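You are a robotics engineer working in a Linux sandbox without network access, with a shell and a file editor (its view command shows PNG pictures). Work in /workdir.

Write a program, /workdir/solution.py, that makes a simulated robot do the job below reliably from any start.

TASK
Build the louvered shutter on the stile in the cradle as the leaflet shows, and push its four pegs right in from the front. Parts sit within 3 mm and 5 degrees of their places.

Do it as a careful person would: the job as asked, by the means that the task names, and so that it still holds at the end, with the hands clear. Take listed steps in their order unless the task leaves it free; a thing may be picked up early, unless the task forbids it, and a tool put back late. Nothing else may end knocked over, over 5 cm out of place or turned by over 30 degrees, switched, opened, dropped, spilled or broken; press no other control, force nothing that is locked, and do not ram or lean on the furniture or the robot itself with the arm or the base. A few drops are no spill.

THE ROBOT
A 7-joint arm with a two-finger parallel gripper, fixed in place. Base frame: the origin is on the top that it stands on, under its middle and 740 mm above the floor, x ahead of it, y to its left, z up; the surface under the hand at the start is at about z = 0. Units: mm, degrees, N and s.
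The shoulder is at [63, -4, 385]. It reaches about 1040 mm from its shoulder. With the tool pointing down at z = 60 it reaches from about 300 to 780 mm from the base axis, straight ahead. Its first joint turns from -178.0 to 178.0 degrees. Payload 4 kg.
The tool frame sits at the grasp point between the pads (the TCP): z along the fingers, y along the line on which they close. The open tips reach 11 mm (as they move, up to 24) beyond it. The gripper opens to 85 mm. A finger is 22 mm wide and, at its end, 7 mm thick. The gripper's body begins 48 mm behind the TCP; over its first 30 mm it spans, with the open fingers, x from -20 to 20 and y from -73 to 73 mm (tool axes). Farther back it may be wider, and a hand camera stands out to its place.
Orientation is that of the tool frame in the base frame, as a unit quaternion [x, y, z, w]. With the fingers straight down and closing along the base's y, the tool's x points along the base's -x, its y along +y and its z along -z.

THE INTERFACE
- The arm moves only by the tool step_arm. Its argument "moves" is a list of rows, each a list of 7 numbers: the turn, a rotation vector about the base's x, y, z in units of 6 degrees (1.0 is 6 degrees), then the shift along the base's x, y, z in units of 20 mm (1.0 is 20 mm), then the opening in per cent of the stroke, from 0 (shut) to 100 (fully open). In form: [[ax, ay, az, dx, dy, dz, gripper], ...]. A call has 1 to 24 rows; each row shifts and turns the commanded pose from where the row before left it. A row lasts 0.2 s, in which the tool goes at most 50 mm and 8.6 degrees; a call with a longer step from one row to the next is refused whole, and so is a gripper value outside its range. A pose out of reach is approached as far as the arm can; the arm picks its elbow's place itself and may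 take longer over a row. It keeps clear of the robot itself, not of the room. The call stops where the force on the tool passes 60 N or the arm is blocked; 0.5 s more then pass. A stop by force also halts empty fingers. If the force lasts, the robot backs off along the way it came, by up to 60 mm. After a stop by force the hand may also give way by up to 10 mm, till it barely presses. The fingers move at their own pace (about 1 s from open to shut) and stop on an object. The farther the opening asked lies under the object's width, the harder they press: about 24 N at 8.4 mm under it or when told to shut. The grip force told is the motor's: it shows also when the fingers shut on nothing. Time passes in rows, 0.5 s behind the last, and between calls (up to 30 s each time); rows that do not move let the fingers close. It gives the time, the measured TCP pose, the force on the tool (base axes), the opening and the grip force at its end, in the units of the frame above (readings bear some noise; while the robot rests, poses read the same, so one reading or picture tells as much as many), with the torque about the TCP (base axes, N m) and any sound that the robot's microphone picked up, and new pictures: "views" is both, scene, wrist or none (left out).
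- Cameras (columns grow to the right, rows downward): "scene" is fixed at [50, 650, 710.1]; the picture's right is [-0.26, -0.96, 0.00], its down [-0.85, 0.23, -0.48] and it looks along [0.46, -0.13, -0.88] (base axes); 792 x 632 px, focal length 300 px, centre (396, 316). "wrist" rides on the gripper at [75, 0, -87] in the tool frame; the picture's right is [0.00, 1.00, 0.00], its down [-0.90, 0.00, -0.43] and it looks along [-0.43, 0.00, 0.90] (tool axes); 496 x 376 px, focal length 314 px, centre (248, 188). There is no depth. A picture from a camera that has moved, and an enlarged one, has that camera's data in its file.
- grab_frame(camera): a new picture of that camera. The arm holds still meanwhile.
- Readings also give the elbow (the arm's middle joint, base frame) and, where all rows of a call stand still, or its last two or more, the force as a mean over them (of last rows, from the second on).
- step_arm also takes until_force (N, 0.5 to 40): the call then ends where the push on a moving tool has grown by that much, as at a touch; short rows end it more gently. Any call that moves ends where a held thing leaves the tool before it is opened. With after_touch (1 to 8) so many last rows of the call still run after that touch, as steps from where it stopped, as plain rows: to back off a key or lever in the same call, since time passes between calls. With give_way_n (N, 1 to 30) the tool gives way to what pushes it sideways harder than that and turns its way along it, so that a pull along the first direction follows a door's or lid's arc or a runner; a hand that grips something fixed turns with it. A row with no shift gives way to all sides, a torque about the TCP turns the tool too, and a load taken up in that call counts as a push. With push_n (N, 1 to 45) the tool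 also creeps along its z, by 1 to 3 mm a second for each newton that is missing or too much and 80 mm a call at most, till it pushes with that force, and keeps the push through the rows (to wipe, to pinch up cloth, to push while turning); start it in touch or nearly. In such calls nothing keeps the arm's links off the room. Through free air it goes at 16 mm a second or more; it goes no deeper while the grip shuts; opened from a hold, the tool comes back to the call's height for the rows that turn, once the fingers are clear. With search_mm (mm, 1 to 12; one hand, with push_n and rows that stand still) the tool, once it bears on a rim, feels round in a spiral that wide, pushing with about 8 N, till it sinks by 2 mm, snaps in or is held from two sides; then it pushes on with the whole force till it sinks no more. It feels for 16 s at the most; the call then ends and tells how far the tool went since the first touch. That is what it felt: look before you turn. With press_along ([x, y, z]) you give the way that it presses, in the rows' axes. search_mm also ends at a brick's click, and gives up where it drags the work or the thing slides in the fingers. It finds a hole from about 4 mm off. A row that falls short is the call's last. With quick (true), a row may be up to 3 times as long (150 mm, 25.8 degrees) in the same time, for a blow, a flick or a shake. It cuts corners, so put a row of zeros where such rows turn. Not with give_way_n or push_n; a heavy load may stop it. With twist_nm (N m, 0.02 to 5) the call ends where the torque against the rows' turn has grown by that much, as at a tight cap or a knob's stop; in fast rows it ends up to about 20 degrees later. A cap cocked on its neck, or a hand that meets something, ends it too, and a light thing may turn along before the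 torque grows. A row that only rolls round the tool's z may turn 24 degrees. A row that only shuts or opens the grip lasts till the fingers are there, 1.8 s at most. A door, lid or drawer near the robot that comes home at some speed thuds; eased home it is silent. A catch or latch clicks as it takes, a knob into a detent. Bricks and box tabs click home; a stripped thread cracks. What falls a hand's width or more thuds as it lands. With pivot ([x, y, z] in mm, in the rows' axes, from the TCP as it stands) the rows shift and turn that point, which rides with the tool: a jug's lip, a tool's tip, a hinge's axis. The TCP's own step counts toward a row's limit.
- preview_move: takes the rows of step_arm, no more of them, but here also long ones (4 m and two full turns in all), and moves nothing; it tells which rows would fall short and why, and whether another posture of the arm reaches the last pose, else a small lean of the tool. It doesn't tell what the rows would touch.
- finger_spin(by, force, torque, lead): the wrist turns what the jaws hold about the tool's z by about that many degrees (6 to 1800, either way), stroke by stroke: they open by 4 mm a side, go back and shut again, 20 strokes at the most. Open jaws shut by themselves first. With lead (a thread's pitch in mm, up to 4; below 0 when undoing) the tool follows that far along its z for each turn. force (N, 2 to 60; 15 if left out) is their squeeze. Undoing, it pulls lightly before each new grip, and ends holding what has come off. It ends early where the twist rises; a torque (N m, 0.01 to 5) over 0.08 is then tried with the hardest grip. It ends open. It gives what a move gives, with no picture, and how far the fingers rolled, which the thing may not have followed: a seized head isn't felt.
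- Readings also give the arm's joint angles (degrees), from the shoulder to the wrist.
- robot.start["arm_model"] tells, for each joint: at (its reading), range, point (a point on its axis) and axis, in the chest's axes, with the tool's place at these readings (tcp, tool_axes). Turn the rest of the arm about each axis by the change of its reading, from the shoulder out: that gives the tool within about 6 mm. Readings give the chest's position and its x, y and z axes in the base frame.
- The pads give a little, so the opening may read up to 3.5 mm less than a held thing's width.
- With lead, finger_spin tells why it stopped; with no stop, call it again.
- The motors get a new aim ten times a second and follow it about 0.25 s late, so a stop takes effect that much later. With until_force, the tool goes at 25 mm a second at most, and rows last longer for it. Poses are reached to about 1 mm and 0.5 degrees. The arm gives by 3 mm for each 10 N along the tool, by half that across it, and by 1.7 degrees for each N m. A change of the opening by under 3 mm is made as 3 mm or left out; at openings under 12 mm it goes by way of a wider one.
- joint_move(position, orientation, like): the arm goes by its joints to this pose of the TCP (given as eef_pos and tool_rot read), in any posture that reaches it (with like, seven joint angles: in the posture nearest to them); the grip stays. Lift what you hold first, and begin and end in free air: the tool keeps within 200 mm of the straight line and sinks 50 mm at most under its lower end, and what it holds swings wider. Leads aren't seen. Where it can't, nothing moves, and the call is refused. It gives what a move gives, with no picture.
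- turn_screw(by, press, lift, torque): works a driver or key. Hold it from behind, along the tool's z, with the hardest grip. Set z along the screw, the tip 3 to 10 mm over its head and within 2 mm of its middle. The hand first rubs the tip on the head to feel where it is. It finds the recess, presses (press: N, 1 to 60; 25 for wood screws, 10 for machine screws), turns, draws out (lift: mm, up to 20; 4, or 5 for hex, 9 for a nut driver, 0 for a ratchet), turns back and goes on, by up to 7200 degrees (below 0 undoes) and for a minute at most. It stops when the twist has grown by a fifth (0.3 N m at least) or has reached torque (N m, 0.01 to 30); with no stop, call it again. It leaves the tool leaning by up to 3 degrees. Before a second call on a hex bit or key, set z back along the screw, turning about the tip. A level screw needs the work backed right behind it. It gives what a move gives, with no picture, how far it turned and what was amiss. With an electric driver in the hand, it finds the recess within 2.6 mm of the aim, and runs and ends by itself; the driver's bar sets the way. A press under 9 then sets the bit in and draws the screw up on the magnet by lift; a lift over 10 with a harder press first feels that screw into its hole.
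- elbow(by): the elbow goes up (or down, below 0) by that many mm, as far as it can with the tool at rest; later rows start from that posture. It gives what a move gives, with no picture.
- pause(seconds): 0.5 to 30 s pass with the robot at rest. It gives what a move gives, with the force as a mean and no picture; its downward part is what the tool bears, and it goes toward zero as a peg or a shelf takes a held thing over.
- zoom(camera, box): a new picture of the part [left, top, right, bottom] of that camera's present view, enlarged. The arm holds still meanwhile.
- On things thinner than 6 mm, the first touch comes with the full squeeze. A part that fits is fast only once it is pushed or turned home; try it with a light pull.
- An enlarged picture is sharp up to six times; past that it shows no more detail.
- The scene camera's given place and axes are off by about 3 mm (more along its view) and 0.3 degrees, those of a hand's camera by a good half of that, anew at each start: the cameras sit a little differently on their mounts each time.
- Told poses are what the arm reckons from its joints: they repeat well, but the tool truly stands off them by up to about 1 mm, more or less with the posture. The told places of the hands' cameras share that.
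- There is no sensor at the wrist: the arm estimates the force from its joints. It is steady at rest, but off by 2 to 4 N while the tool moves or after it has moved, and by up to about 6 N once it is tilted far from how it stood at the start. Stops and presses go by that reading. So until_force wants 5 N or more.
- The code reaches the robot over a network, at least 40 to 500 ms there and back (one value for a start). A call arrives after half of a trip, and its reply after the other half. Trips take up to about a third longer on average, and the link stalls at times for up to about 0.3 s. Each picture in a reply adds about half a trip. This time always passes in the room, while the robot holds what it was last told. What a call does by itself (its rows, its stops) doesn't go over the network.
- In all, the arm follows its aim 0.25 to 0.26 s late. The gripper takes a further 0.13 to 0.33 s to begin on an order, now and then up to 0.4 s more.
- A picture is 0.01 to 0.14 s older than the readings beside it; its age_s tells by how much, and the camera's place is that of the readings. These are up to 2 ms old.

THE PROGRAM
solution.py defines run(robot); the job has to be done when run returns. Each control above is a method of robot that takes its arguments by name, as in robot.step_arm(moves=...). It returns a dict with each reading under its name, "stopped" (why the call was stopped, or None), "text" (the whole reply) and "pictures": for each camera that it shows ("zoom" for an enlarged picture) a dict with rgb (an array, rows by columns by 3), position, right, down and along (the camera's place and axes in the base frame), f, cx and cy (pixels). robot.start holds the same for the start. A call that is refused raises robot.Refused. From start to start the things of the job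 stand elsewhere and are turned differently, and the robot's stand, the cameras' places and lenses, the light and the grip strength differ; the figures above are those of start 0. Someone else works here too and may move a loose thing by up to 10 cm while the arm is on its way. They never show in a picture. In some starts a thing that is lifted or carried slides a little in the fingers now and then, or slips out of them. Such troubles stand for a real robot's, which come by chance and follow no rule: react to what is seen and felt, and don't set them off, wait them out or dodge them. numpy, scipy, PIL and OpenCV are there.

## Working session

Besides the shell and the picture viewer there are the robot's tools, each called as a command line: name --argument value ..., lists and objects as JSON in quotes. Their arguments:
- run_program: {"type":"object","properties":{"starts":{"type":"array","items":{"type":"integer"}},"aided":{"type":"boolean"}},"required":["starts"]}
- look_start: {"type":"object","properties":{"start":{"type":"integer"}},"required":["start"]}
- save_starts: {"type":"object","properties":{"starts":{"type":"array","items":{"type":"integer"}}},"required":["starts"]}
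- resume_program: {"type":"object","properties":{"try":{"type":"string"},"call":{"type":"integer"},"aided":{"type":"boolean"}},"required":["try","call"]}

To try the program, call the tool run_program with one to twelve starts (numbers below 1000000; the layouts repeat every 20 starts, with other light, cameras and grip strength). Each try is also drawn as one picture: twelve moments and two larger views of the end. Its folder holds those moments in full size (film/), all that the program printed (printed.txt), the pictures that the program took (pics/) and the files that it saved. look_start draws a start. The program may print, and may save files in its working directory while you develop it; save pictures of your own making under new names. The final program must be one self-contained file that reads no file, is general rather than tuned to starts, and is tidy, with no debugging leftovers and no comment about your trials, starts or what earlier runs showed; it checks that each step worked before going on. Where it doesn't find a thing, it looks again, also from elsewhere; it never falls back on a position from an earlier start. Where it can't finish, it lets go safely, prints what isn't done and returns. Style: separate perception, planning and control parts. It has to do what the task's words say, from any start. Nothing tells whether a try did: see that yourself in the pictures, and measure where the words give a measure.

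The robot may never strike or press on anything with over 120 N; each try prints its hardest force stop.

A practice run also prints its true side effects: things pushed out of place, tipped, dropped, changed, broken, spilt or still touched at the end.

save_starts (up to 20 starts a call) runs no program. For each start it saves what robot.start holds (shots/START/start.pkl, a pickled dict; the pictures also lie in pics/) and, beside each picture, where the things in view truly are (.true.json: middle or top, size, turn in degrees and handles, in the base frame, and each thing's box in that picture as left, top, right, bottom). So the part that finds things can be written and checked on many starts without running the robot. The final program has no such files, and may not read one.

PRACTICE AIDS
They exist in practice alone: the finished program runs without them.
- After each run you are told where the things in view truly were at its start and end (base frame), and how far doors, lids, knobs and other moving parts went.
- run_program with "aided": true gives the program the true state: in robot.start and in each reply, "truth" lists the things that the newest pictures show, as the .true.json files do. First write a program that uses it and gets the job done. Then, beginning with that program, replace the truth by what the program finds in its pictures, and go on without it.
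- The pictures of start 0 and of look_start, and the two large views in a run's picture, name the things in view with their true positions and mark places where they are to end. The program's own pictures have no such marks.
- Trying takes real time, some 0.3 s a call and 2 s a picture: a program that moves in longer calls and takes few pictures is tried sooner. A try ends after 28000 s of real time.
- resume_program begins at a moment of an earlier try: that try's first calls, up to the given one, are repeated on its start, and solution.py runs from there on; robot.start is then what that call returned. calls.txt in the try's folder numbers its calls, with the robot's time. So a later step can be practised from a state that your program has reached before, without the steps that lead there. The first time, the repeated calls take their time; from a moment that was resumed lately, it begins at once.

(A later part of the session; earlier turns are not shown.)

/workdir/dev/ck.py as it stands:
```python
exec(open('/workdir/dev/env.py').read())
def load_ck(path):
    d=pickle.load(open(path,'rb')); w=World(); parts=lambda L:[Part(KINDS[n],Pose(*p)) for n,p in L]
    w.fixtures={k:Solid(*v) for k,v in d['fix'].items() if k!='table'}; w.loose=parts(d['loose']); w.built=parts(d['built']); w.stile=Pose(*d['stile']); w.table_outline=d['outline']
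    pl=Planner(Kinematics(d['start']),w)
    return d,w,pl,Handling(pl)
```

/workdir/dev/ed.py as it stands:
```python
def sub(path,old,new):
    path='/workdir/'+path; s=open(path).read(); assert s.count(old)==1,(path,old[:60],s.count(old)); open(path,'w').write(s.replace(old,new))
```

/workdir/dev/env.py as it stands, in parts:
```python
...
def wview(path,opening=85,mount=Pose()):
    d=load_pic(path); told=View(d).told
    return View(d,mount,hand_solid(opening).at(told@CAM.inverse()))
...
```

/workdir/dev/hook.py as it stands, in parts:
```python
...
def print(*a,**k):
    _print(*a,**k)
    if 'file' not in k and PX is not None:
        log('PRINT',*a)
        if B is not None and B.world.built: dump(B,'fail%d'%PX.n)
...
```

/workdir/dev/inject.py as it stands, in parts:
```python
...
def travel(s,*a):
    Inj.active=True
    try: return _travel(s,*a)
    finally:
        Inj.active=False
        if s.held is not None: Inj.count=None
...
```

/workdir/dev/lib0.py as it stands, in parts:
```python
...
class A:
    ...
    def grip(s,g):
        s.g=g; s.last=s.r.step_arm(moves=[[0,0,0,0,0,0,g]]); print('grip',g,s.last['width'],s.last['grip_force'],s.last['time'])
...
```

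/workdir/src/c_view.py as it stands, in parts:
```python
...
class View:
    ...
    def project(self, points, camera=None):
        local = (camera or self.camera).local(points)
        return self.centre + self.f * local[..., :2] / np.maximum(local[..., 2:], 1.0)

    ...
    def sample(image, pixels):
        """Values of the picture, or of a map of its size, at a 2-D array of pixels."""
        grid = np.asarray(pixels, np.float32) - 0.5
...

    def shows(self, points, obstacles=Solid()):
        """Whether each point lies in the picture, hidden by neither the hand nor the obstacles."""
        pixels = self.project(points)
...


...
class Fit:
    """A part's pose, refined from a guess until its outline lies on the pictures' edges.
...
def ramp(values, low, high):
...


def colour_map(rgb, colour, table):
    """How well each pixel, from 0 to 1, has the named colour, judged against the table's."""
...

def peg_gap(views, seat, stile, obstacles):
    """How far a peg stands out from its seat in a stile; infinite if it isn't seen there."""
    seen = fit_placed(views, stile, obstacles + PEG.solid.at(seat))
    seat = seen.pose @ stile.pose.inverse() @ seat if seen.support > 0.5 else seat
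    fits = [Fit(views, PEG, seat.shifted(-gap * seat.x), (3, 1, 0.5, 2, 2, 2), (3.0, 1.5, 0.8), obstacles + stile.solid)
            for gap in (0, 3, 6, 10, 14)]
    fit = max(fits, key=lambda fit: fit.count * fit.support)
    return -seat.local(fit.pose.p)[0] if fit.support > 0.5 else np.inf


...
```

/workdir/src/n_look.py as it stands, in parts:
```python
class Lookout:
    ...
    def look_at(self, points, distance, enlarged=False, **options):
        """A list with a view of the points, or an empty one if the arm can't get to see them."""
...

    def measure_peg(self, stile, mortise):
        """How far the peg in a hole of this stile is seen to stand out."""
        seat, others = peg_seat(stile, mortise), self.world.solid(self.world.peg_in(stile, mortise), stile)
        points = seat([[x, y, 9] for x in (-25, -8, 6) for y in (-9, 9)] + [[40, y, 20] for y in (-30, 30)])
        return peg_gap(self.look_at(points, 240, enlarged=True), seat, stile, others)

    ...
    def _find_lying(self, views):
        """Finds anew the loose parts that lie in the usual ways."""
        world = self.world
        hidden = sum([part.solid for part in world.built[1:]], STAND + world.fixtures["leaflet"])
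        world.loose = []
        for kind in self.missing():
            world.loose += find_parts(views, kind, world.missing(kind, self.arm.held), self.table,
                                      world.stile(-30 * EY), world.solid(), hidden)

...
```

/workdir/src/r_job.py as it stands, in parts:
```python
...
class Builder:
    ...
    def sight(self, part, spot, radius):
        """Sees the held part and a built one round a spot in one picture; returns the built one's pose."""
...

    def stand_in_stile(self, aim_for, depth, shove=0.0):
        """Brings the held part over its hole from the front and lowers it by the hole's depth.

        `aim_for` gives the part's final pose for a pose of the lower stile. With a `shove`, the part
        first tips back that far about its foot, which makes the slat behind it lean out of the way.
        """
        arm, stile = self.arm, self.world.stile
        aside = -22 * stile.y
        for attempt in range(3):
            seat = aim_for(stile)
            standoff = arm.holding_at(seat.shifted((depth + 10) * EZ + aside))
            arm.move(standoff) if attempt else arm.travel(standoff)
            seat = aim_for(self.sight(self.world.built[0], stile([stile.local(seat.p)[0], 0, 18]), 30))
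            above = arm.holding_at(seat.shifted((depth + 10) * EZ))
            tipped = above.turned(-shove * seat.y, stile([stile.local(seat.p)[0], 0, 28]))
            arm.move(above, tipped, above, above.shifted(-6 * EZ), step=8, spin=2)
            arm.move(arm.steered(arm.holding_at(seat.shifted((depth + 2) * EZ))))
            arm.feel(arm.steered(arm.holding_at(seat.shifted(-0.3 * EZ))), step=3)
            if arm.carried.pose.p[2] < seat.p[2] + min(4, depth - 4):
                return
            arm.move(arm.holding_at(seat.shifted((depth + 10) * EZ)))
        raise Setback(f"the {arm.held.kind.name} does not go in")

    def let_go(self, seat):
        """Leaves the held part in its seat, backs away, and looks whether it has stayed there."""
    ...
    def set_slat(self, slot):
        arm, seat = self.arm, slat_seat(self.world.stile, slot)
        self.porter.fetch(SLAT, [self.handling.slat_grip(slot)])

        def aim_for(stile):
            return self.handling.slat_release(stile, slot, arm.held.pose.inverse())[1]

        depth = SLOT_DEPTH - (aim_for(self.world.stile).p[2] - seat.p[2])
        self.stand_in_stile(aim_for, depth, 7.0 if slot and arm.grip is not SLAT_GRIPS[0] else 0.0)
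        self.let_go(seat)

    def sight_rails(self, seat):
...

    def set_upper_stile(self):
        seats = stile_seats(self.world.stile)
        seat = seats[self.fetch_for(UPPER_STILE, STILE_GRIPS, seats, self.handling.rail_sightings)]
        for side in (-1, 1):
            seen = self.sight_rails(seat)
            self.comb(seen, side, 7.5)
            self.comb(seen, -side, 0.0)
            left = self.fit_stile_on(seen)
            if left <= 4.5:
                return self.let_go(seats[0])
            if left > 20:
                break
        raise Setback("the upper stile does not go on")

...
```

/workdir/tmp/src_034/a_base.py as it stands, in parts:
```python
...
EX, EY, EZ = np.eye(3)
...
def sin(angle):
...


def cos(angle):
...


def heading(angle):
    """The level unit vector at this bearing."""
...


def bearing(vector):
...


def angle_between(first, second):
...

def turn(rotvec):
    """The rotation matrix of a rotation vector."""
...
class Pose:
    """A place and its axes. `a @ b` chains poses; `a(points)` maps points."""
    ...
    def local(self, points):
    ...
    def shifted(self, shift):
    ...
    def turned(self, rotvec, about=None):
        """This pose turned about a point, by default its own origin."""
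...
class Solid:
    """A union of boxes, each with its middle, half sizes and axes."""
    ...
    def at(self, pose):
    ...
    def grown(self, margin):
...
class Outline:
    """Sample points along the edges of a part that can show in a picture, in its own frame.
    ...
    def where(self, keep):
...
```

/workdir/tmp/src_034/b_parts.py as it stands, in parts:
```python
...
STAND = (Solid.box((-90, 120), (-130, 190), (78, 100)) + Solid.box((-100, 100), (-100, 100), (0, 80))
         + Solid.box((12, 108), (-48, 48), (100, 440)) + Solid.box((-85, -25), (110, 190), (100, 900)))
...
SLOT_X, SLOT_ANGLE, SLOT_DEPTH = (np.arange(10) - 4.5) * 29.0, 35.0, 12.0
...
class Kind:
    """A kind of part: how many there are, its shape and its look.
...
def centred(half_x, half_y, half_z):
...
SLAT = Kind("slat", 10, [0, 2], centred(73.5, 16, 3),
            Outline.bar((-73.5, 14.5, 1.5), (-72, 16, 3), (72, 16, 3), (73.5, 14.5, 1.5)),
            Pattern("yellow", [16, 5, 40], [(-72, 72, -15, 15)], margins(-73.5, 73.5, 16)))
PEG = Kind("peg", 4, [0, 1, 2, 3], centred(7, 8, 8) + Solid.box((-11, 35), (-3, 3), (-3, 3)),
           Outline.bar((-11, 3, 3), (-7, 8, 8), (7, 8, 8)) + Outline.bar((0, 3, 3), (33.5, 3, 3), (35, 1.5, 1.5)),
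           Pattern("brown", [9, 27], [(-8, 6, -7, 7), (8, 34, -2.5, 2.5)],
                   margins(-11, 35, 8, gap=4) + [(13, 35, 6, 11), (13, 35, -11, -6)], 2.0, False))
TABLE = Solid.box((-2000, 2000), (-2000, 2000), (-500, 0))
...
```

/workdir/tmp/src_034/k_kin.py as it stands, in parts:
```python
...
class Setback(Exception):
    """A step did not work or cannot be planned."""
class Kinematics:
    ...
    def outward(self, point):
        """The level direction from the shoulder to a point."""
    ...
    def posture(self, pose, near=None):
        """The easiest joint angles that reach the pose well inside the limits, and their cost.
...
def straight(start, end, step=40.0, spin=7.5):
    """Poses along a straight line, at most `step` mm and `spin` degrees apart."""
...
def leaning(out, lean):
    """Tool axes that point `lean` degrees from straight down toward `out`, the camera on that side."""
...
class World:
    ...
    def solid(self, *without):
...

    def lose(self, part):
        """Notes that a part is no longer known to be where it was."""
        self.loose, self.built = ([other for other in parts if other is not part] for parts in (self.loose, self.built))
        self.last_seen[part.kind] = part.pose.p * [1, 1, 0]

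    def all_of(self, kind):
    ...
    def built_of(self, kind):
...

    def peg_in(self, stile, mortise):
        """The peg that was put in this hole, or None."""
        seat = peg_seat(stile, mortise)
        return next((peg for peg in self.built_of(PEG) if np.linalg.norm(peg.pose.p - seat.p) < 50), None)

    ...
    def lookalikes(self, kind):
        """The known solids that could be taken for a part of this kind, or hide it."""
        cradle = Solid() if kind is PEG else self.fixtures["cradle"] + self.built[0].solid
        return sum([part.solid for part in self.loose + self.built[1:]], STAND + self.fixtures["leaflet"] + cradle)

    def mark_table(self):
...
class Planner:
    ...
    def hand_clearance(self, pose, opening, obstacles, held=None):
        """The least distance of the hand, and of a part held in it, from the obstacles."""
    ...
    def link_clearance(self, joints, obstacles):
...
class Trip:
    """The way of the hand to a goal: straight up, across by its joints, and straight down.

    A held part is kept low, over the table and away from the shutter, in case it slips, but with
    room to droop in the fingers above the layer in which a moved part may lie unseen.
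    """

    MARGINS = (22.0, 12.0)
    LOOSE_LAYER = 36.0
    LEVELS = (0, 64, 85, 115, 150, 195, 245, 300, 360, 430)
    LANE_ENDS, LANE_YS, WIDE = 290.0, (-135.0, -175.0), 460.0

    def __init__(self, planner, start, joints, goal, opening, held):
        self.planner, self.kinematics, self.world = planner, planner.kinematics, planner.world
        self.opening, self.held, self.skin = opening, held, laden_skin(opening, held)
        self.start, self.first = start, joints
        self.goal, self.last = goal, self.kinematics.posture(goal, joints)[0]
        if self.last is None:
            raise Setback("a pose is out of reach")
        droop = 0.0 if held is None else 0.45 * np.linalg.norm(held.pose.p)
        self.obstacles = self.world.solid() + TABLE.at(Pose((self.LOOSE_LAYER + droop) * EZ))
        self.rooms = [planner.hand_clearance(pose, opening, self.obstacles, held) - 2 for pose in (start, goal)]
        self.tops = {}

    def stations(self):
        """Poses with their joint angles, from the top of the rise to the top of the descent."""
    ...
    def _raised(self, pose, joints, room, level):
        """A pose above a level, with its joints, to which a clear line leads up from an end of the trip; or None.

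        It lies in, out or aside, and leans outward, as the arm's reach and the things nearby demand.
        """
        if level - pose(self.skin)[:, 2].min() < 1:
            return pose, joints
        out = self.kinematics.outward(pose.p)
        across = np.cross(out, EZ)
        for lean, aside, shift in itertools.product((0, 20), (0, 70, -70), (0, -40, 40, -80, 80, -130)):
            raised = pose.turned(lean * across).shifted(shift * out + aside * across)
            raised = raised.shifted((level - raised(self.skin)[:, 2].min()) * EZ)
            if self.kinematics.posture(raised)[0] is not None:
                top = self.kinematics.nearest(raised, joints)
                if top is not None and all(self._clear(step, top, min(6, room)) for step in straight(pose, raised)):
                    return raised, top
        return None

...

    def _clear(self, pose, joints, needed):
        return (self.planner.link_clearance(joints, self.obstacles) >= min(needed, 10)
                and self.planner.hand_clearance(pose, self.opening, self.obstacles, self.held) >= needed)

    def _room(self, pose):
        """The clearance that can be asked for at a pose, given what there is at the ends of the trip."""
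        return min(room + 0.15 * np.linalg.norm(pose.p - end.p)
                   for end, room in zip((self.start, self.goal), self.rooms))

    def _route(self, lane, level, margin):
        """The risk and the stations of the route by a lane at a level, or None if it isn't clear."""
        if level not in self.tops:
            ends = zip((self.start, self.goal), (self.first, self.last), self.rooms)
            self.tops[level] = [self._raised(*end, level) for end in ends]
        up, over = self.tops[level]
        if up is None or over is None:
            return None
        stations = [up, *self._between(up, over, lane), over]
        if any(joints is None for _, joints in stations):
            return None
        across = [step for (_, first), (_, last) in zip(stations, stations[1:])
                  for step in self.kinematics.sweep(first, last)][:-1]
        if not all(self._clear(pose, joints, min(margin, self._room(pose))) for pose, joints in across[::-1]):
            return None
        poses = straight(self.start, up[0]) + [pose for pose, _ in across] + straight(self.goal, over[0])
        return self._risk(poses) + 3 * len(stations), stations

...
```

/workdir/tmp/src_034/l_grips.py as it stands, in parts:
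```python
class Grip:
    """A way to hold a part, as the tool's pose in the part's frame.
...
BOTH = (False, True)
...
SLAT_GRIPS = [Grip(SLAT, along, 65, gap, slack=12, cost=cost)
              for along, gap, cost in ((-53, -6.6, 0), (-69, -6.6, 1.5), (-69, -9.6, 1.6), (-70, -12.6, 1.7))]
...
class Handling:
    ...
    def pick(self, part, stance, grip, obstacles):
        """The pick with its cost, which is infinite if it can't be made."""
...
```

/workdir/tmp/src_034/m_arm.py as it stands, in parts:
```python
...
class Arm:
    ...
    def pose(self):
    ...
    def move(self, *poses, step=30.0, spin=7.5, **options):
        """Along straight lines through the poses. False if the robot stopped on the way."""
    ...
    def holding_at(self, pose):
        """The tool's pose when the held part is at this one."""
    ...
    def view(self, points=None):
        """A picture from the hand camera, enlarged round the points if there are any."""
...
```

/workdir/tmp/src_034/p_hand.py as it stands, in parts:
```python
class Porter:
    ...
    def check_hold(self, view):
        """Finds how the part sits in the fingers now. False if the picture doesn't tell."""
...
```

```bash
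cd /workdir; cp -r src tmp/src_036; cat > tmp/e1.py <<'E'
exec(open('/workdir/dev/ed.py').read())
sub('src/k_kin.py','''    A held part is kept low, over the table and away from the shutter, in case it slips, but with
    room to droop in the fingers above the layer in which a moved part may lie unseen.
''','''    A held part is kept low, over the table and away from the shutter, in case it slips. It is given
    room to droop in the fingers, beside the shutter and above the layer in which a moved part may
    lie unseen. Each of these zones has its own clearance.
''')
sub('src/k_kin.py','''        self.obstacles = self.world.solid() + TABLE.at(Pose((self.LOOSE_LAYER + droop) * EZ))
        self.rooms = [planner.hand_clearance(pose, opening, self.obstacles, held) - 2 for pose in (start, goal)]
''','''        self.obstacles = self.world.solid()
        self.zones = [self.obstacles, TABLE.at(Pose((self.LOOSE_LAYER + droop) * EZ))]
        self.zones += [TABLE + self.world.shutter().grown(droop)] if droop > 15 else []
        self.rooms = [self._clearances(pose) - 2 for pose in (start, goal)]
''')
sub('src/k_kin.py','''                if top is not None and all(self._clear(step, top, min(6, room)) for step in straight(pose, raised)):
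''','''                if top is not None and all(self._clear(step, top, room.clip(max=6)) for step in straight(pose, raised)):
''')
sub('src/k_kin.py','''    def _clear(self, pose, joints, needed):
        return (self.planner.link_clearance(joints, self.obstacles) >= min(needed, 10)
                and self.planner.hand_clearance(pose, self.opening, self.obstacles, self.held) >= needed)

    def _room(self, pose):
        """The clearance that can be asked for at a pose, given what there is at the ends of the trip."""
        return min(room + 0.15 * np.linalg.norm(pose.p - end.p)
                   for end, room in zip((self.start, self.goal), self.rooms))
''','''    def _clearances(self, pose):
        return np.array([self.planner.hand_clearance(pose, self.opening, zone, self.held) for zone in self.zones])

    def _clear(self, pose, joints, needed):
        return (self.planner.link_clearance(joints, self.obstacles) >= min(needed[0], 10)
                and np.all(self._clearances(pose) >= needed))

    def _room(self, pose):
        """The clearances that can be asked for at a pose, given what there is at the ends of the trip."""
        return np.minimum(*(room + 0.15 * np.linalg.norm(pose.p - end.p)
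                            for end, room in zip((self.start, self.goal), self.rooms)))
''')
sub('src/k_kin.py','''        if not all(self._clear(pose, joints, min(margin, self._room(pose))) for pose, joints in across[::-1]):
''','''        if not all(self._clear(pose, joints, self._room(pose).clip(max=margin)) for pose, joints in across[::-1]):
''')
sub('src/k_kin.py','''    def lose(self, part):
''','''    def shutter(self):
        """All that has been built on the lower stile."""
        return sum([part.solid for part in self.built[1:]], Solid())

    def lose(self, part):
''')
sub('src/k_kin.py','''        return sum([part.solid for part in self.loose + self.built[1:]], STAND + self.fixtures["leaflet"] + cradle)
''','''        return sum([part.solid for part in self.loose], self.shutter() + STAND + self.fixtures["leaflet"] + cradle)
''')
sub('src/n_look.py','''        hidden = sum([part.solid for part in world.built[1:]], STAND + world.fixtures["leaflet"])
''','''        hidden = world.shutter() + STAND + world.fixtures["leaflet"]
''')
E
python3 tmp/e1.py; sed -n '/^class Solid/,/^class Outline/p' src/a_base.py; grep -h "fit held peg" runs/03*/log.txt | awk '{print}' | python3 -c "
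import sys,re,numpy as np
for l in sys.stdin:
    m=re.search(r'\[([^\[]*?)\] rv \[(.*?)\] sup',l); r=np.array(m[2].split(),float)
    if np.linalg.norm(r)>10: print(l.strip())"
```

```text
class Solid:
    """A union of boxes, each with its middle, half sizes and axes."""

    def __init__(self, centres=(), halves=(), axes=()):
        self.centres, self.halves = np.reshape(centres, (-1, 3)), np.reshape(halves, (-1, 3))
        self.axes = np.reshape(axes, (-1, 3, 3))

    @staticmethod
    def box(xs, ys, zs):
        spans = np.array([xs, ys, zs], float)
        return Solid(spans.mean(axis=1), np.ptp(spans, axis=1) / 2, np.eye(3))

    def __add__(self, other):
        return Solid(np.vstack([self.centres, other.centres]), np.vstack([self.halves, other.halves]),
                     np.concatenate([self.axes, other.axes]))

    def at(self, pose):
        return Solid(pose(self.centres), self.halves, pose.R @ self.axes)

    def grown(self, margin):
        return Solid(self.centres, self.halves + margin, self.axes)

    def near(self, point, radius):
        keep = self._distances(point[None])[:, 0] < radius
        return Solid(self.centres[keep], self.halves[keep], self.axes[keep])

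    def _local(self, points):
        return (points[None] - self.centres[:, None]) @ self.axes

    def _distances(self, points):
        beyond = np.abs(self._local(points)) - self.halves[:, None]
        outside = np.maximum(beyond, 0)
        return np.sqrt(np.einsum("ijk,ijk->ij", outside, outside)) + np.minimum(beyond.max(axis=2), 0)

    def distance(self, points):
        """How far each point lies outside the solid; below zero if inside."""
        return self._distances(points).min(axis=0, initial=1e3)

    def _free_share(self, starts, ends):
        """The share of each straight way that lies before the solid."""
        start = self._local(starts)
        run = self._local(ends) - start
        run[np.abs(run) < 1e-9] = 1e-9
        first, second = (-self.halves[:, None] - start) / run, (self.halves[:, None] - start) / run
        enters, leaves = np.minimum(first, second).max(axis=2), np.maximum(first, second).min(axis=2)
        return np.where((enters < leaves) & (leaves > 0), enters, 1.0).min(axis=0, initial=1.0)

    def hides(self, eye, points):
        """Whether the solid stands between the eye and each point."""
        return self._free_share(eye[None], points) < 1

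    def top_under(self, points, ceiling):
        """The height of the solid's top, or of the table, at each point's place."""
        ground = points * [1, 1, 0]
        return ceiling * (1 - self._free_share(ground + ceiling * EZ, ground))

    def corners(self):
        signs = np.array(list(itertools.product((-1, 1), repeat=3)))
        return self.centres[:, None] + (signs * self.halves[:, None]) @ self.axes.transpose(0, 2, 1)

    def skin(self, spacing):
        """Points all over the surface."""
        clouds = []
        for centre, half, axes in zip(self.centres, self.halves, self.axes):
            ticks = [np.linspace(-1, 1, int(np.ceil(2 * h / spacing)) + 1) for h in half]
            grid = np.stack(np.meshgrid(*ticks), axis=-1).reshape(-1, 3)
            clouds.append(centre + (grid[np.abs(grid).max(axis=1) == 1] * half) @ axes.T)
        return np.vstack(clouds)


class Outline:
[539 1244] fit held peg [ 8.9   0.43 -2.51] rv [ -0.12 -17.62  -0.93] sup 1.00 end 1.00 n 44
[546 1255] fit held peg [-1.31  0.14 -0.56] rv [-0.1  20.81  0.44] sup 0.90 end 0.88 n 36
[576 1090] fit held peg [ 1.98 -0.13 -2.34] rv [ -0.17 -17.42  -0.06] sup 0.53 end 0.62 n 23
[583 1098] fit held peg [-2.62 -0.01  0.68] rv [ 0.02 21.9   0.02] sup 0.32 end 0.65 n 11
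[588 1106] fit held peg [-1.35 -0.    0.35] rv [ 0.07 21.69 -0.02] sup 0.32 end 0.65 n 11
[798 1632] fit held peg [-2.27 -0.   -8.23] rv [-0.12 34.33  0.06] sup 1.00 end 1.00 n 8
[631 1245] fit held peg [-6.27  0.   -4.34] rv [-0.07 26.42  0.04] sup 1.00 end 1.00 n 8
[638 1254] fit held peg [ 5.78 -0.02 -5.83] rv [ 0.03 12.07  0.02] sup 0.90 end 0.83 n 35
[645 1262] fit held peg [ 5.32  0.39 13.66] rv [ -0.03 -38.55   0.59] sup 0.57 end 0.71 n 24
[999 2027] fit held peg [  4.49  -0.   -14.01] rv [-0.15 32.15  0.08] sup 1.00 end 1.00 n 12
[1033 2131] fit held peg [-2.23 -0.   -8.86] rv [-0.08 34.51  0.04] sup 1.00 end 1.00 n 8
```

```bash
cd /workdir; python3 - <<'E'
exec(open('/workdir/dev/ed.py').read())
sub('src/k_kin.py','[TABLE + self.world.shutter().grown(droop)]','[self.world.shutter().grown(droop)]')
E
cat dev/env.py; cat dev/dbg.py | head -40; sed -n '/^class View/,/^def colour_map/p' src/c_view.py | head -70; sed -n '/^class Fit/,/^def fit_lying/p' src/c_view.py
```

```text
import glob,sys,time
for f in sorted(glob.glob('/workdir/src/*.py'))+['/workdir/dev/dbg.py']: exec(compile(open(f).read(),f,'exec'))
import json
def truth(s):
    out={}
    for f in sorted(glob.glob(f'/workdir/shots/{s}/pics/*.true.json')):
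        T=json.load(open(f))
        for t in (T if isinstance(T,list) else T['things']): out[(t['name'],tuple(t['centre']))]=t
    return list(out.values())
def start(s): return pickle.load(open(f'/workdir/shots/{s}/start.pkl','rb'))
def load_pic(path):
    d=json.load(open(path[:-4]+'.json')); d={k:(np.array(v) if isinstance(v,list) else v) for k,v in d.items()}
    d['rgb']=np.array(Image.open(path).convert('RGB')); return d
CAM=Pose([75,0,-87],np.column_stack([EY,[-cos(25.5),0,-sin(25.5)],[-sin(25.5),0,cos(25.5)]]))
def wview(path,opening=85,mount=Pose()):
    d=load_pic(path); told=View(d).told
    return View(d,mount,hand_solid(opening).at(told@CAM.inverse()))
def survey(s):
    d=sorted(glob.glob(f'/workdir/runs/01[345]_start{s}'))[-1]
    mp,mR,sp,sR,T=pickle.load(open(d+'/log.pkl','rb')); m=Pose(mp,mR)
    return [wview(f,mount=m) for f in sorted(glob.glob(d+'/pics/*wrist.png'))[1:]],Pose(sp,sR),T+[t for t in truth(s) if 'slat' in t['name']]
KINDS={k.name:k for k in (UPPER_STILE,RAIL,SLAT,PEG,LOWER_STILE)}
def layout(s):
    d=pickle.load(open('/workdir/tmp/layouts.pkl','rb'))[s]
    return Pose(*d['st']),Pose(*d['lf']),[Part(KINDS[n],Pose(p,R)) for n,p,R in d['parts']]
import pickle, os, time
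from PIL import Image
np.set_printoptions(precision=2, suppress=True, linewidth=170)
def fit_image(fit, scale=1):
    ims=[]
    for m,c in zip(fit.matches, getattr(fit,'close',[None]*19)):
        im=cv2.resize(m.view.rgb.astype(np.uint8),None,fx=scale,fy=scale,interpolation=cv2.INTER_CUBIC)
        if len(m.found):
            px=m.view.project(fit.pose(m.outline.points))
            for i,(p,f) in enumerate(zip(px,m.found)):
                ok=c is None or c[i]
                cv2.circle(im,tuple(np.round((f*scale-0.5)*16).astype(int)),16,(0,255,0) if ok else (255,0,0),-1,cv2.LINE_AA,4)
                if not ok: cv2.circle(im,tuple(np.round((p*scale-0.5)*16).astype(int)),12,(0,0,255),-1,cv2.LINE_AA,4)
        ims.append(im)
    return np.hstack(ims)
def draw_fit(fit, name, scale=1): Image.fromarray(fit_image(fit,scale)).save(name+'.png')
def show(v,name): Image.fromarray(v.rgb.astype(np.uint8)).save(name+'.png')
def pp(P,ref=None):
    R=P.R if ref is None else ref.R.T@P.R
    p=P.p if ref is None else ref.local(P.p)
    return f'{np.round(p,2)} rv {np.round(rotvec_of(R),2)}'
class View:
    """A picture with its camera, corrected by the camera's measured mounting error."""

    NEAREST = 10.0

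    def __init__(self, picture, mount=Pose(), hand=Solid()):
        self.rgb = np.asarray(picture["rgb"], np.float32)
        self.channels = self.rgb @ CHANNELS.T
        self.told = Pose(picture["position"], axes_from(picture["along"], np.asarray(picture["down"])))
        self.camera = self.told @ mount
        self.f = picture["f"]
        self.centre = np.array([picture["cx"], picture["cy"]])
        self.size = np.array(self.rgb.shape[1::-1])
        self.clear = self.free_of(hand.grown(1.5))

    def remount(self, mount):
        self.camera = self.told @ mount

    def project(self, points, camera=None):
        local = (camera or self.camera).local(points)
        return self.centre + self.f * local[..., :2] / np.maximum(local[..., 2:], 1.0)

    def inside(self, pixels, margin=2.0):
        return np.all((pixels > margin) & (pixels < self.size - margin), axis=-1)

    def box_round(self, points, camera):
        """The part of the picture, of the same shape, that shows the points to this camera with a margin."""
        pixels = self.project(points, camera)
        size = self.size * np.clip(((np.ptp(pixels, axis=0) + 16) / self.size).max(), 1 / 5, 1)
        corner = np.clip((pixels.min(axis=0) + pixels.max(axis=0) - size) / 2, 0, self.size - size)
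        return [int(round(value)) for value in (*corner, *(corner + size))]

    def free_of(self, solid):
        """A map of the picture that is 0 where the solid shows and 1 elsewhere."""
        free = np.ones(self.rgb.shape[:2], np.uint8)
        for corners in solid.corners():
            depths = self.camera.local(corners)[:, 2:] - self.NEAREST
            ahead = depths[:, 0] > 0
            shares = depths[ahead, None] / (depths[ahead, None] - depths[~ahead])
            cuts = corners[ahead, None] + shares * (corners[~ahead] - corners[ahead, None])
            if ahead.any():
                pixels = self.project(np.vstack([corners[ahead], *cuts]))
                cv2.fillConvexPoly(free, cv2.convexHull(pixels.astype(np.int32)), 0)
        return free.astype(np.float32)

    @staticmethod
    def sample(image, pixels):
        """Values of the picture, or of a map of its size, at a 2-D array of pixels."""
        grid = np.asarray(pixels, np.float32) - 0.5
        return cv2.remap(image, grid[..., 0], grid[..., 1], cv2.INTER_LINEAR, borderMode=cv2.BORDER_REPLICATE)

    def shows(self, points, obstacles=Solid()):
        """Whether each point lies in the picture, hidden by neither the hand nor the obstacles."""
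        pixels = self.project(points)
        clear = self.sample(self.clear, pixels[None])[0] > 0.99
        return self.inside(pixels, 3) & clear & ~obstacles.grown(-0.9).hides(self.camera.p, points)


class EdgeMatches:
    """Where the edges of a part, expected at a pose, really lie in a view.

    `lighter` says that the part is lighter than what lies behind it; holes are always darker.
    An edge counts where the colour changes by at least the `contrast` per pixel.
    """

    BLEED = 0.36  # Pixels by which the lighter side of a strong edge spreads into the darker.

    def __init__(self, view, kind, pose, reach, obstacles, lighter=False, contrast=4.0):
        outline = kind.outline
        sight = unit(pose.local(view.camera.p) - outline.points)
class Fit:
    """A part's pose, refined from a guess until its outline lies on the pictures' edges.

    `freedom` gives, for the part's three shifts and three turns, how far the guess may be
    off; zero holds that coordinate. `support` is the share of the visible outline that
    ends up on an edge, `end_support` that of its crosswise edges, and `count` the number
    of points that do.
    """

    def __init__(self, views, kind, guess, freedom, reaches=(4.0, 2.0, 0.8), obstacles=Solid(), **look):
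        freedom = np.asarray(freedom, float)
        free, change = freedom > 0, np.zeros(6)
        self.pose, self.support, self.end_support, self.count = guess, 0.0, 0.0, 0
        for reach in reaches:
            self.matches = [EdgeMatches(view, kind, self.pose, reach, obstacles, **look) for view in views]
            if sum(len(m.found) for m in self.matches) < 8:
                return
            noise = np.concatenate([np.maximum(0.4, 0.15 * reach * m.scale) for m in self.matches])

            def residuals(values):
                change[free] = values
                pose = guess.nudged(change)
                misses = np.concatenate([m.misses(pose) for m in self.matches])
                return np.concatenate([robust(misses / noise), values / freedom[free]])

            change[free] = least_squares(residuals, change[free], x_scale=freedom[free], max_nfev=20, ftol=1e-4).x
            self.pose = guess.nudged(change)
        self.close = [np.abs(m.misses(self.pose)) < np.maximum(0.9, 0.43 * reaches[-1] * m.scale)
                      for m in self.matches]
        along = np.concatenate([m.outline.along[close, 0] for m, close in zip(self.matches, self.close)])
        expected = np.concatenate([m.expected.along[:, 0] for m in self.matches])
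        self.count, self.support = len(along), len(along) / len(expected)
        self.end_support = (np.sum(np.abs(along) < 0.5) + 2) / (np.sum(np.abs(expected) < 0.5) + 2)

    @property
    def merit(self):
        """A measure by which to choose between fits to the same pictures."""
        return self.count * self.support * (1 + self.end_support)


def calibrate(views, stile):
    """The hand camera's mounting error and the lower stile's pose, from several views of it."""
    fits = [Fit([view], LOWER_STILE, stile, (5, 5, 5, 0.5, 0.5, 1), lighter=True) for view in views]
    matches = [fit.matches[0] for fit in fits if fit.support > 0.5]
    doubt = np.array([2, 2, 2, 0.2, 0.2, 0.2, 10, 10, 0.5, 0.05, 0.05, 2])

    def residuals(values):
        mount, pose = Pose().nudged(values[:6]), stile.nudged(values[6:])
        return np.concatenate([values / doubt]
                              + [robust(m.misses(pose, m.view.told @ mount) / 1.5) for m in matches])

    values = least_squares(residuals, np.zeros(12), x_scale=doubt).x
    return Pose().nudged(values[:6]), stile.nudged(values[6:])


# -----------------------------------------------------------------------------
# Finding parts from above.

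def ramp(values, low, high):
    return np.clip((values - low) / (high - low), 0, 1)


def colour_map(rgb, colour, table):
    """How well each pixel, from 0 to 1, has the named colour, judged against the table's."""
    relative = (cv2.GaussianBlur(rgb, (3, 3), 0.6) + 1) / table.astype(np.float32)
    total = relative.sum(axis=2)
    light = np.log(total / 3)
    warm, red = ((relative[..., 0] - relative[..., channel]) / total for channel in (2, 1))
    if colour == "bright":
        return ramp(light, 0.0, 1.0)
    if colour == "cream":
        return ramp(light, 0.2, 0.5) * ramp(warm, 0.17, 0.12)
    if colour == "white":
        return ramp(light, 0.3, 0.6) * ramp(warm, 0.08, 0.05)
    if colour == "yellow":
        return ramp(light, 0.0, 0.3) * ramp(warm, 0.1, 0.17)
    if colour == "brown":
        return ramp(light, 0.65, 0.4) * ramp(red, 0.025, 0.06) * ramp(red - 0.47 * warm, 0.0, 0.01)
    return ramp(light, 0.4, 0.25) * ramp(warm, 0.08, 0.05)


def table_colour(view):
    """The commonest dark grey in a view of the table."""
    pixels = view.rgb[view.clear > 0]
    light = pixels.mean(axis=1)
    grey = np.ptp(pixels, axis=1) < 0.3 * light
    return np.median(pixels[grey & (light < 1.25 * np.percentile(light[grey], 30))], axis=0)


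class Plan:
    """A map, seen from above, of where the views show a pattern's colour at some level."""

    def __init__(self, views, pattern, table, level, centre, radius, obstacles=Solid()):
        ticks = np.arange(-radius, radius, pattern.cell)
        self.pattern = pattern
        self.points = np.stack(np.meshgrid(centre[0] + ticks, centre[1] + ticks, [level]), axis=-1)[:, :, 0]
        total, weight = np.zeros((2, len(ticks), len(ticks)), np.float32)
        for view in views:
            pixels = view.project(self.points)
            steep = unit(view.camera.p - self.points)[..., 2] ** 4
            share = view.inside(pixels) * view.sample(view.clear * view.free_of(obstacles), pixels) * steep
            total += share * view.sample(colour_map(view.rgb, pattern.colour, table), pixels)
            weight += share
        self.likeness = (total / np.maximum(weight, 0.01) - 0.5) * (weight > 0.01)

    def _kernel(self, patches, angle, size):
        cell = self.pattern.cell
        ticks = (np.arange(2 * size + 1) - size) * cell
        x = ticks[None] * cos(angle) + ticks[:, None] * sin(angle)
        y = ticks[:, None] * cos(angle) - ticks[None] * sin(angle)
        kernel = np.zeros(x.shape, np.float32)
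        for x0, x1, y0, y1 in patches:
            cover = ramp(np.minimum(np.minimum(x - x0, x1 - x), np.minimum(y - y0, y1 - y)) / cell, -0.5, 0.5)
            kernel += cover / cover.sum() / len(patches)
        return kernel

    def candidates(self, least, most):
        """Scores, from 0 to 1, and poses at which the map looks like the pattern, best first."""
        pattern = self.pattern
        extent = np.abs(pattern.face + pattern.around).max()
        size = int(1.2 * extent / pattern.cell) + 1
        best, angles = np.zeros((2, *self.likeness.shape), np.float32)
        for angle in np.arange(0, 180 if pattern.reversible else 360, np.degrees(2 * pattern.cell / extent)):
            kernel = self._kernel(pattern.face, angle, size) - self._kernel(pattern.around, angle, size)
            score = cv2.filter2D(self.likeness, -1, kernel, borderType=cv2.BORDER_CONSTANT)
            angles[score > best] = angle
            best = np.maximum(best, score)
        peaks = np.argwhere((best > least) & (best == cv2.dilate(best, np.ones((9, 9)))))
        peaks = sorted(map(tuple, peaks), key=lambda peak: -best[peak])[:most]
        return [(best[peak], Pose(self.points[peak], turn(angles[peak] * EZ))) for peak in peaks]


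def find_lower_stile(view, centre, robot_place):
    """The pose of the stile in the cradle, with its front (-y) away from the robot, or None."""
    plan = Plan([view], LOWER_STILE.pattern, table_colour(view), 54, centre, 420)
    fits = [Fit([view], LOWER_STILE, pose.shifted(-18 * EZ), (5, 5, 0, 0, 0, 1.5), lighter=True)
            for _, pose in plan.candidates(0.1, 4)]
    fits = [fit for fit in fits if fit.support > 0.55 and fit.count > 150]
    if not fits:
        return None
    pose = max(fits, key=lambda fit: fit.support).pose
    return pose if pose.local(robot_place)[1] > 0 else pose.reversed()


def find_leaflet(views, table, stile):
    """The pose of the leaflet's lower edge, which faces the cradle, or None."""
    plan = Plan(views, LEAFLET_FOOT, table, 0, stile([150, 150, 0]), 480, STAND)
    return next((pose for _, pose in plan.candidates(0.55, 8) if pose.local(stile.p)[1] < 0), None)


def fit_lying(views, kind, guess, ground, reaches=(4.0, 2.0, 0.8)):
```

```bash
cd /workdir; cat > tmp/t52.py <<'E'
exec(open('/workdir/dev/ck.py').read())
def go(R,ck,pics):
    d,w,pl,h=load_ck(R+ck); m=Pose(*d['mount'])
    for n in pics:
        v=wview(R+'pics/%s_wrist.png'%n,mount=m)
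        fs=[Fit([v],p.kind,p.pose,(1, 1.5, 3, 0.5, 2, 0.7), (6.0, 3.0, 1.5, 0.8), w.solid(p)) for p in w.built[1:13]]
        print(n,w.stile.local(v.camera.p).round(),' '.join('%.2f/%-3d'%(f.support,f.count) for f in fs))
go('runs/036_start56/','ck_upperstile.pkl',[556,558,560,563,565,568,571,573,576])
print()
import re
R='runs/036_start60/'
print([l for l in open(R+'log.txt') if 'PRINT upper' in l]); print(sorted(os.listdir(R+'pics'))[-200::2])
E
OMP_NUM_THREADS=1 python3 tmp/t52.py
```

```text
556 [400. -31. 524.] 0.00/0   0.79/140 0.00/0   0.00/0   0.00/0   0.00/0   0.00/0   0.00/0   1.00/8   1.00/19  0.88/29  0.94/60 
558 [200. 148. 524.] 0.85/22  0.91/172 0.00/0   0.00/0   0.00/0   0.00/0   0.00/0   0.00/0   0.00/0   0.46/26  0.36/35  0.79/66 
560 [  -1. -102.  523.] 0.83/116 0.84/119 0.68/48  0.59/44  0.51/40  0.99/66  0.97/93  0.60/58  0.92/88  0.51/50  0.73/70  0.50/48 
563 [-400.  -18.  462.] 1.00/22  0.00/0   0.91/10  0.89/24  0.71/12  0.68/13  0.00/0   0.00/0   0.00/0   0.00/0   0.00/0   0.00/0  
565 [-508. -229.  399.] 0.97/35  0.00/0   0.00/0   0.00/0   0.00/0   0.00/0   0.00/0   1.00/12  1.00/13  0.60/9   1.00/10  0.00/0  
568 [-163.   -6.  399.] 0.79/92  0.00/0   0.69/27  0.00/0   0.00/0   0.00/0   0.00/0   0.00/0   0.00/0   0.00/0   0.00/0   0.00/0  
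571 [-419. -212.  221.] 0.00/0   0.00/0   0.00/0   0.00/0   0.00/0   0.00/0   0.00/0   0.00/0   0.00/0   0.00/0   0.00/0   0.00/0  
573 [-343.  123.  213.] 0.00/0   0.00/0   0.00/0   0.00/0   0.00/0   0.00/0   0.00/0   0.00/0   0.00/0   0.00/0   0.00/0   0.00/0  
576 [-410. -117.  104.] 0.00/0   0.00/0   0.00/0   0.00/0   0.00/0   0.00/0   0.00/0   0.00/0   0.00/0   0.00/0   0.00/0   0.00/0  

['[558 1244] PRINT upper stile: the upper stile slipped out of the fingers\n', '[589 1315] PRINT upper stile: the upper stile slipped out of the fingers\n']
['312_wrist.json', '315_wrist.json', '325_wrist.json', '328_wrist.json', '330_wrist.json', '332_wrist.json', '334_wrist.json', '336_wrist.json', '339_wrist.json', '342_wrist.json', '351_wrist.json', '360_wrist.json', '369_zoom.json', '376_wrist.json', '379_wrist.json', '388_wrist.json', '397_wrist.json', '409_wrist.json', '413_wrist.json', '417_wrist.json', '419_wrist.json', '421_wrist.json', '423_wrist.json', '425_wrist.json', '428_wrist.json', '436_wrist.json', '444_wrist.json', '452_wrist.json', '456_wrist.json', '458_wrist.json', '460_wrist.json', '462_wrist.json', '464_wrist.json', '466_wrist.json', '469_wrist.json', '478_wrist.json', '481_wrist.json', '483_wrist.json', '485_wrist.json', '487_wrist.json', '489_wrist.json', '491_wrist.json', '494_wrist.json', '496_wrist.json', '498_wrist.json', '501_wrist.json', '503_wrist.json', '505_wrist.json', '510_wrist.json', '522_zoom.json', '528_wrist.json', '531_wrist.json', '539_wrist.json', '548_wrist.json', '557_zoom.json', '563_wrist.json', '567_wrist.json', '576_wrist.json', '584_wrist.json', '593_zoom.json', '599_wrist.json', '605_wrist.json', '608_wrist.json', '611_wrist.json', '619_wrist.json', '622_wrist.json', '624_wrist.json', '626_wrist.json', '628_wrist.json', '631_wrist.json',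 '634_wrist.json', '636_wrist.json', '639_wrist.json', '642_wrist.json', '651_wrist.json', '654_wrist.json', '656_wrist.json', '658_wrist.json', '663_wrist.json', '665_wrist.json', '669_wrist.json', '672_wrist.json', '675_wrist.json', '679_wrist.json', '684_wrist.json', '686_wrist.json', '699_wrist.json', '703_wrist.json', '713_zoom.json', '729_wrist.json', '736_zoom.json', '753_wrist.json', '761_zoom.json', '778_wrist.json', '786_zoom.json', '802_zoom.json', '806_zoom.json', '808_zoom.json', '810_zoom.json', '812_wrist.json']
```

```bash
cd /workdir; cat > tmp/e2.py <<'E'
exec(open('/workdir/dev/ed.py').read())
sub('src/c_view.py','''def peg_gap(''','''def wood_share(view, slat, table):
    """How much of a standing slat's middle line has a slat's colour; a gap shows the leaflet or the table."""
    points = slat.pose(np.linspace(-62, -12, 21)[:, None] * EX)
    wood = view.sample(colour_map(view.rgb, "warm", table), view.project(points)[None])[0]
    return np.where(view.shows(points), wood, 1).mean()


def peg_gap(''')
sub('src/c_view.py','''    if colour == "brown":
''','''    if colour == "warm":
        return ramp(warm, 0.08, 0.15)
    if colour == "brown":
''')
sub('src/n_look.py','''    def measure_peg(''','''    def fallen_slats(self):
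        """The slats that were built in, but that two looks from the front show to be out of their slots."""
        stile, slats = self.world.stile, self.world.built_of(SLAT)
        front = bearing(-stile.y) - bearing(self.planner.kinematics.outward(stile.p))
        for yaws in (10, 20, 0), (-10, 30):
            views = self.look_at(stile(110 * EZ), 400, yaws=front + np.array(yaws), leans=(-15, -25)) if slats else []
            slats = [slat for slat in slats if views and wood_share(views[0], slat, self.table) < 0.5]
        return slats

    def measure_peg(''')
sub('src/k_kin.py','''    def peg_in(self, stile, mortise):
        """The peg that was put in this hole, or None."""
''','''    def slat_in(self, slot):
        """Whether a slat was put in the slot with this number."""
        places = [self.stile.local(slat.pose.p)[0] for slat in self.built_of(SLAT)]
        return 0 <= slot < len(SLOT_X) and any(abs(x - SLOT_X[slot]) < 10 for x in places)

    def peg_in(self, stile, mortise):
        """The peg that was put in this hole, or None."""
''')
sub('src/r_job.py','''    def stand_in_stile(self, aim_for, depth, shove=0.0):
        """Brings the held part over its hole from the front and lowers it by the hole's depth.

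        `aim_for` gives the part's final pose for a pose of the lower stile. With a `shove`, the part
        first tips back that far about its foot, which makes the slat behind it lean out of the way.
        """
        arm, stile = self.arm, self.world.stile
        aside = -22 * stile.y
        for attempt in range(3):
            seat = aim_for(stile)
            standoff = arm.holding_at(seat.shifted((depth + 10) * EZ + aside))
            arm.move(standoff) if attempt else arm.travel(standoff)
            seat = aim_for(self.sight(self.world.built[0], stile([stile.local(seat.p)[0], 0, 18]), 30))
            above = arm.holding_at(seat.shifted((depth + 10) * EZ))
            tipped = above.turned(-shove * seat.y, stile([stile.local(seat.p)[0], 0, 28]))
            arm.move(above, tipped, above, above.shifted(-6 * EZ), step=8, spin=2)
''','''    def stand_in_stile(self, aim_for, depth, shoves=()):
        """Brings the held part over its hole from the front and lowers it by the hole's depth.

        `aim_for` gives the part's final pose for a pose of the lower stile. The part first tips about
        its foot by each of the `shoves`, which makes the slats next to it lean out of the way.
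        """
        arm, stile = self.arm, self.world.stile
        arm.travel(arm.holding_at(aim_for(stile).shifted((depth + 20) * EZ - 90 * stile.y)))
        if not self.porter.check_hold(arm.view()) or angle_between(arm.held.pose.x, arm.grip.closed.R[0]) > 10:
            raise Setback(f"the {arm.held.kind.name} has shifted in the fingers")
        for _ in range(3):
            seat = aim_for(stile)
            arm.move(arm.holding_at(seat.shifted((depth + 10) * EZ - 22 * stile.y)))
            seat = aim_for(self.sight(self.world.built[0], stile([stile.local(seat.p)[0], 0, 18]), 30))
            above = arm.holding_at(seat.shifted((depth + 10) * EZ))
            tipped = [above.turned(shove * seat.y, stile([stile.local(seat.p)[0], 0, 28])) for shove in shoves]
            arm.move(above, *tipped, above, above.shifted(-6 * EZ), step=8, spin=2)
''')
sub('src/r_job.py','''        self.stand_in_stile(aim_for, depth, 7.0 if slot and arm.grip is not SLAT_GRIPS[0] else 0.0)
        self.let_go(seat)
''','''        shoves = [7.0 * side for side in (-1, 1) if self.world.slat_in(slot + side) and arm.grip is not SLAT_GRIPS[0]]
        self.stand_in_stile(aim_for, depth, shoves)
        self.let_go(seat)

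    def secure_slats(self):
        """Looks whether all slats still stand, and puts back any that has come out."""
        for _ in range(3):
            for slat in self.lookout.fallen_slats():
                self.world.lose(slat)
            slots = [slot for slot in range(SLAT.count) if not self.world.slat_in(slot)]
            if not slots:
                return
            for slot in slots:
                self.set_slat(slot)
        raise Setback("the slats do not stay in their slots")
''')
sub('src/r_job.py','''    def set_upper_stile(self):
        seats''','''    def set_upper_stile(self):
        if self.arm.held is None or self.arm.held.kind is SLAT:
            self.secure_slats()
        seats''')
E
python3 tmp/e2.py; grep -n "def angle_between" -A4 src/a_base.py; grep -n "def inverse" -A4 src/a_base.py
```

```text
47:def angle_between(first, second):
48-    return float(np.degrees(np.arccos(np.clip(unit(first) @ unit(second), -1, 1))))
49-
50-
51-def turn(rotvec):
84:    def inverse(self):
85-        return Pose(-self.p @ self.R, self.R.T)
86-
87-    def local(self, points):
88-        return (np.asarray(points, float) - self.p) @ self.R
```

```bash
cd /workdir; sed -i 's/arm.grip.closed.R\[0\]) > 10/arm.grip.closed.inverse().x) > 10/' src/r_job.py; cat > tmp/t53.py <<'E'
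exec(open('/workdir/dev/ck.py').read())
d,w,pl,h=load_ck('runs/036_start56/ck_peg4.pkl')
peg=w.all_of(PEG)[0]; ob=w.solid(peg)
print(pl.kinematics.upper_arm,pl.kinematics.forearm,pl.kinematics.hand)
def test(name,make):
    for skew in range(-40,41,10):
        row=[]
        for lean in range(-45,46,5):
            c=min(h.pick(peg,peg.pose,make(lean,f,skew),ob).cost for f in BOTH)
            row.append('  . ' if not np.isfinite(c) else '%4.1f'%c)
        print(name,'%4d'%skew,' '.join(row))
test('head ',lambda lean,f,skew: Grip(PEG,0,lean,2.0,f,skew=skew,slack=8))
def lw(lean,f,skew):
    grip = Grip(Kind("peg", 4, [0], centred(8, 23, 8), Outline(), None), 0, lean, 2.0, f, slack=10,skew=skew)
    grip.pose = Pose(12 * EX, turn(90 * EZ)) @ grip.pose; return grip
test('len  ',lw)
SH=Kind("peg", 4, [0], centred(35, 3, 8), Outline(), None)
test('shank',lambda lean,f,skew: Grip(SH,22,lean,2.0,f,skew=skew,slack=12))
E
OMP_NUM_THREADS=1 python3 tmp/t53.py
```

```text
420.8355735913969 314.33552137803326 309.50080775338853
head   -40   .    .    .    .    .    .    .    .    .    .    .    .    .    .    .    .    .    .    . 
head   -30   .    .    .    .    .    .    .    .    .    .    .    .    .    .    .    .    .    .    . 
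head   -20   .    .    .    .    .    .    .    .    .    .    .    .    .    .    .    .    .    .    . 
head   -10   .    .    .    .    .    .    .    .    .    .    .    .    .    .    .    .    .    .    . 
head     0   .    .    .    .    .    .    .    .    .    .    .    .    .    .    .    .    .    .    . 
head    10   .    .    .    .    .    .    .    .    .    .    .    .    .    .    .    .    .    .    . 
head    20   .    .    .    .    .    .    .    .    .    .    .    .    .    .    .    .    .    .    . 
head    30   .    .    .    .    .    .    .    .    .    .    .    .    .    .    .    .    .    .    . 
head    40   .    .    .    .    .    .    .    .    .    .    .    .    .    .    .    .    .    .    . 
len    -40   .    .    .    .    .    .    .    .    .    .    .    .    .    .    .    .    .    .    . 
len    -30   .    .    .    .    .    .    .    .    .    .    .    .    .    .    .    .    .    .    . 
len    -20   .    .    .    .    .    .    .    .    .    .    .    .    .    .    .    .    .    .    . 
len    -10   .    .    .    .    .    .    .    .    .    .    .    .    .    .    .    .    .    .    . 
len      0   .    .    .    .    .    .    .    .    .    .    .    .    .    .    .    .    .    .    . 
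len     10   .    .    .    .    .    .    .    .    .    .    .    .    .    .    .    .    .    .    . 
len     20   .    .    .    .    .    .    .    .    .    .    .    .    .    .    .    .    .    .    . 
len     30   .    .    .    .    .    .    .    .    .    .    .    .    .    .    .    .    .    .    . 
len     40   .    .    .    .    .    .    .    .    .    .    .    .    .    .    .    .    .    .    . 
shank  -40   .    .    .    .    .    .    .    .    .    .    .    .    .    .    .    .    .    .    . 
shank  -30   .    .    .    .    .    .    .    .    .    .    .    .    .    .    .    .    .    .    . 
shank  -20   .    .    .    .    .    .    .    .    .    .    .    .    .    .    .    .    .    .    . 
shank  -10   .    .    .    .    .    .    .    .    .    .    .    .    .    .    .    .    .    .    . 
shank    0   .    .    .    .    .    .    .    .    .    .    .    .    .    .    .    .    .    .    . 
shank   10   .    .    .    .    .    .    .    .    .    .    .    .    .    .    .    .    .    .    . 
shank   20   .    .    .    .    .    .    .    .    .    .    .    .    .    .    .    .    .    .    . 
shank   30   .    .    .    .    .    .    .    .    .    .    .    .    .    .    .    .    .    .    . 
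shank   40   .    .    .    .    .    .    .    .    .    .    .    .    .    .    .    .    .    .    . 
```

```bash
cd /workdir; cat > tmp/t54.py <<'E'
exec(open('/workdir/dev/ck.py').read())
d,w,pl,h=load_ck('runs/036_start56/ck_peg4.pkl')
peg=w.all_of(PEG)[0]; ob=w.solid(peg)
print(bearing(pl.kinematics.outward(peg.pose.p)), bearing(peg.pose.x))
for az in range(40,180,10):
    row=[]
    for lean in range(5,56,5):
        best=None
        for fl in (1,-1):
            ax=leaning(heading(az),lean)*[fl,fl,1]
            tool=Pose(peg.pose.p*[1,1,0]+(2+11*(cos(lean)+sin(lean)))*EZ-13*ax[:,2],ax)
            j,c=pl.kinematics.posture(tool)
            if j is None: continue
            r=(min(pl.hand_clearance(tool,26,ob-0 if 0 else w.fixtures['leaflet']),99),pl.link_clearance(j,ob), pl.kinematics.posture(tool.shifted(50*EZ))[0] is not None)
            if best is None or r[0]>best[0]: best=r
        row.append('    .    ' if best is None else '%3d/%3d%s'%(best[0],min(99,best[1]),'+ ' if best[2] else '- '))
    print('%4d'%az,' '.join(row))
E
OMP_NUM_THREADS=1 python3 tmp/t54.py
```

```text
78.8240401047397 158.9535151639122
  40  -5/  1+   -7/-11+  -13/-26+  -20/-40+  -27/-52+  -32/-58+  -37/-67+  -42/-75+  -43/-82+  -44/-89+  -43/-92+ 
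  50  -8/  1+   -7/-11+  -13/-25+  -21/-38+  -27/-48+  -32/-58+  -39/-59+  -43/-69+  -44/-76+  -44/-83+  -44/-90+ 
  60  -5/  2+   -6/-10+   -7/-22+   -8/-31+  -15/-39+  -25/-47+  -35/-56+  -41/-57+  -44/-63+  -44/-69+  -44/-81+ 
  70  -7/  3+   -8/ -7+   -7/-17+  -10/-23+  -14/-29+  -17/-35+  -23/-42+  -27/-50+  -30/-57+  -33/-58+  -35/-60+ 
  80  -8/  4+   -7/ -4+   -7/-11+   -8/-14+   -8/-18+  -15/-23+  -15/-28+  -17/-34+  -19/-40+  -20/-46+  -21/-53+ 
  90  -4/  6+   -8/  0+   -7/ -4+   -8/ -6+   -8/ -8+   -8/-10+   -8/-14+   -8/-17+   -8/-22+   -8/-27+   -8/-33+ 
 100   0/  8+   -4/  3+   -5/  2+   -8/  2+   -7/  2+   -8/  1+   -8/  0+   -8/ -1+   -8/ -4+   -8/ -8+   -8/-12+ 
 110   0/ 10+   -4/  8+   -5/  8+   -6/ 10+   -6/ 12+   -6/ 13+   -6/ 14+   -8/ 13+   -7/ 12+   -8/  0+   -8/-18+ 
 120  -3/ 12+   -5/ 12+   -7/ 14+   -8/ 18+   -7/ 22+   -8/ 25+   -8/ 27+   -8/ 28+   -8/ 28+   -8/ 13+   -8/-10+ 
 130     .      -8/ 17+   -8/ 20+   -8/ 25+   -8/ 30+   -8/ 35+   -8/ 38+   -8/ 41+   -8/ 42+   -8/ 31+   -8/ 12+ 
 140     .      -8/ 21+   -8/ 26+   -8/ 32+   -8/ 38+   -7/ 43+   -8/ 48+   -7/ 52+   -8/ 54+   -8/ 44+   -8/ 26+ 
 150     .         .      -8/ 31+   -8/ 38+   -8/ 44+   -8/ 50+   -7/ 56+   -7/ 60+   -7/ 52+   -8/ 30+      .    
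 160     .         .         .         .         .         .         .         .         .         .         .    
 170     .         .         .         .         .         .         .         .         .         .         .    
```

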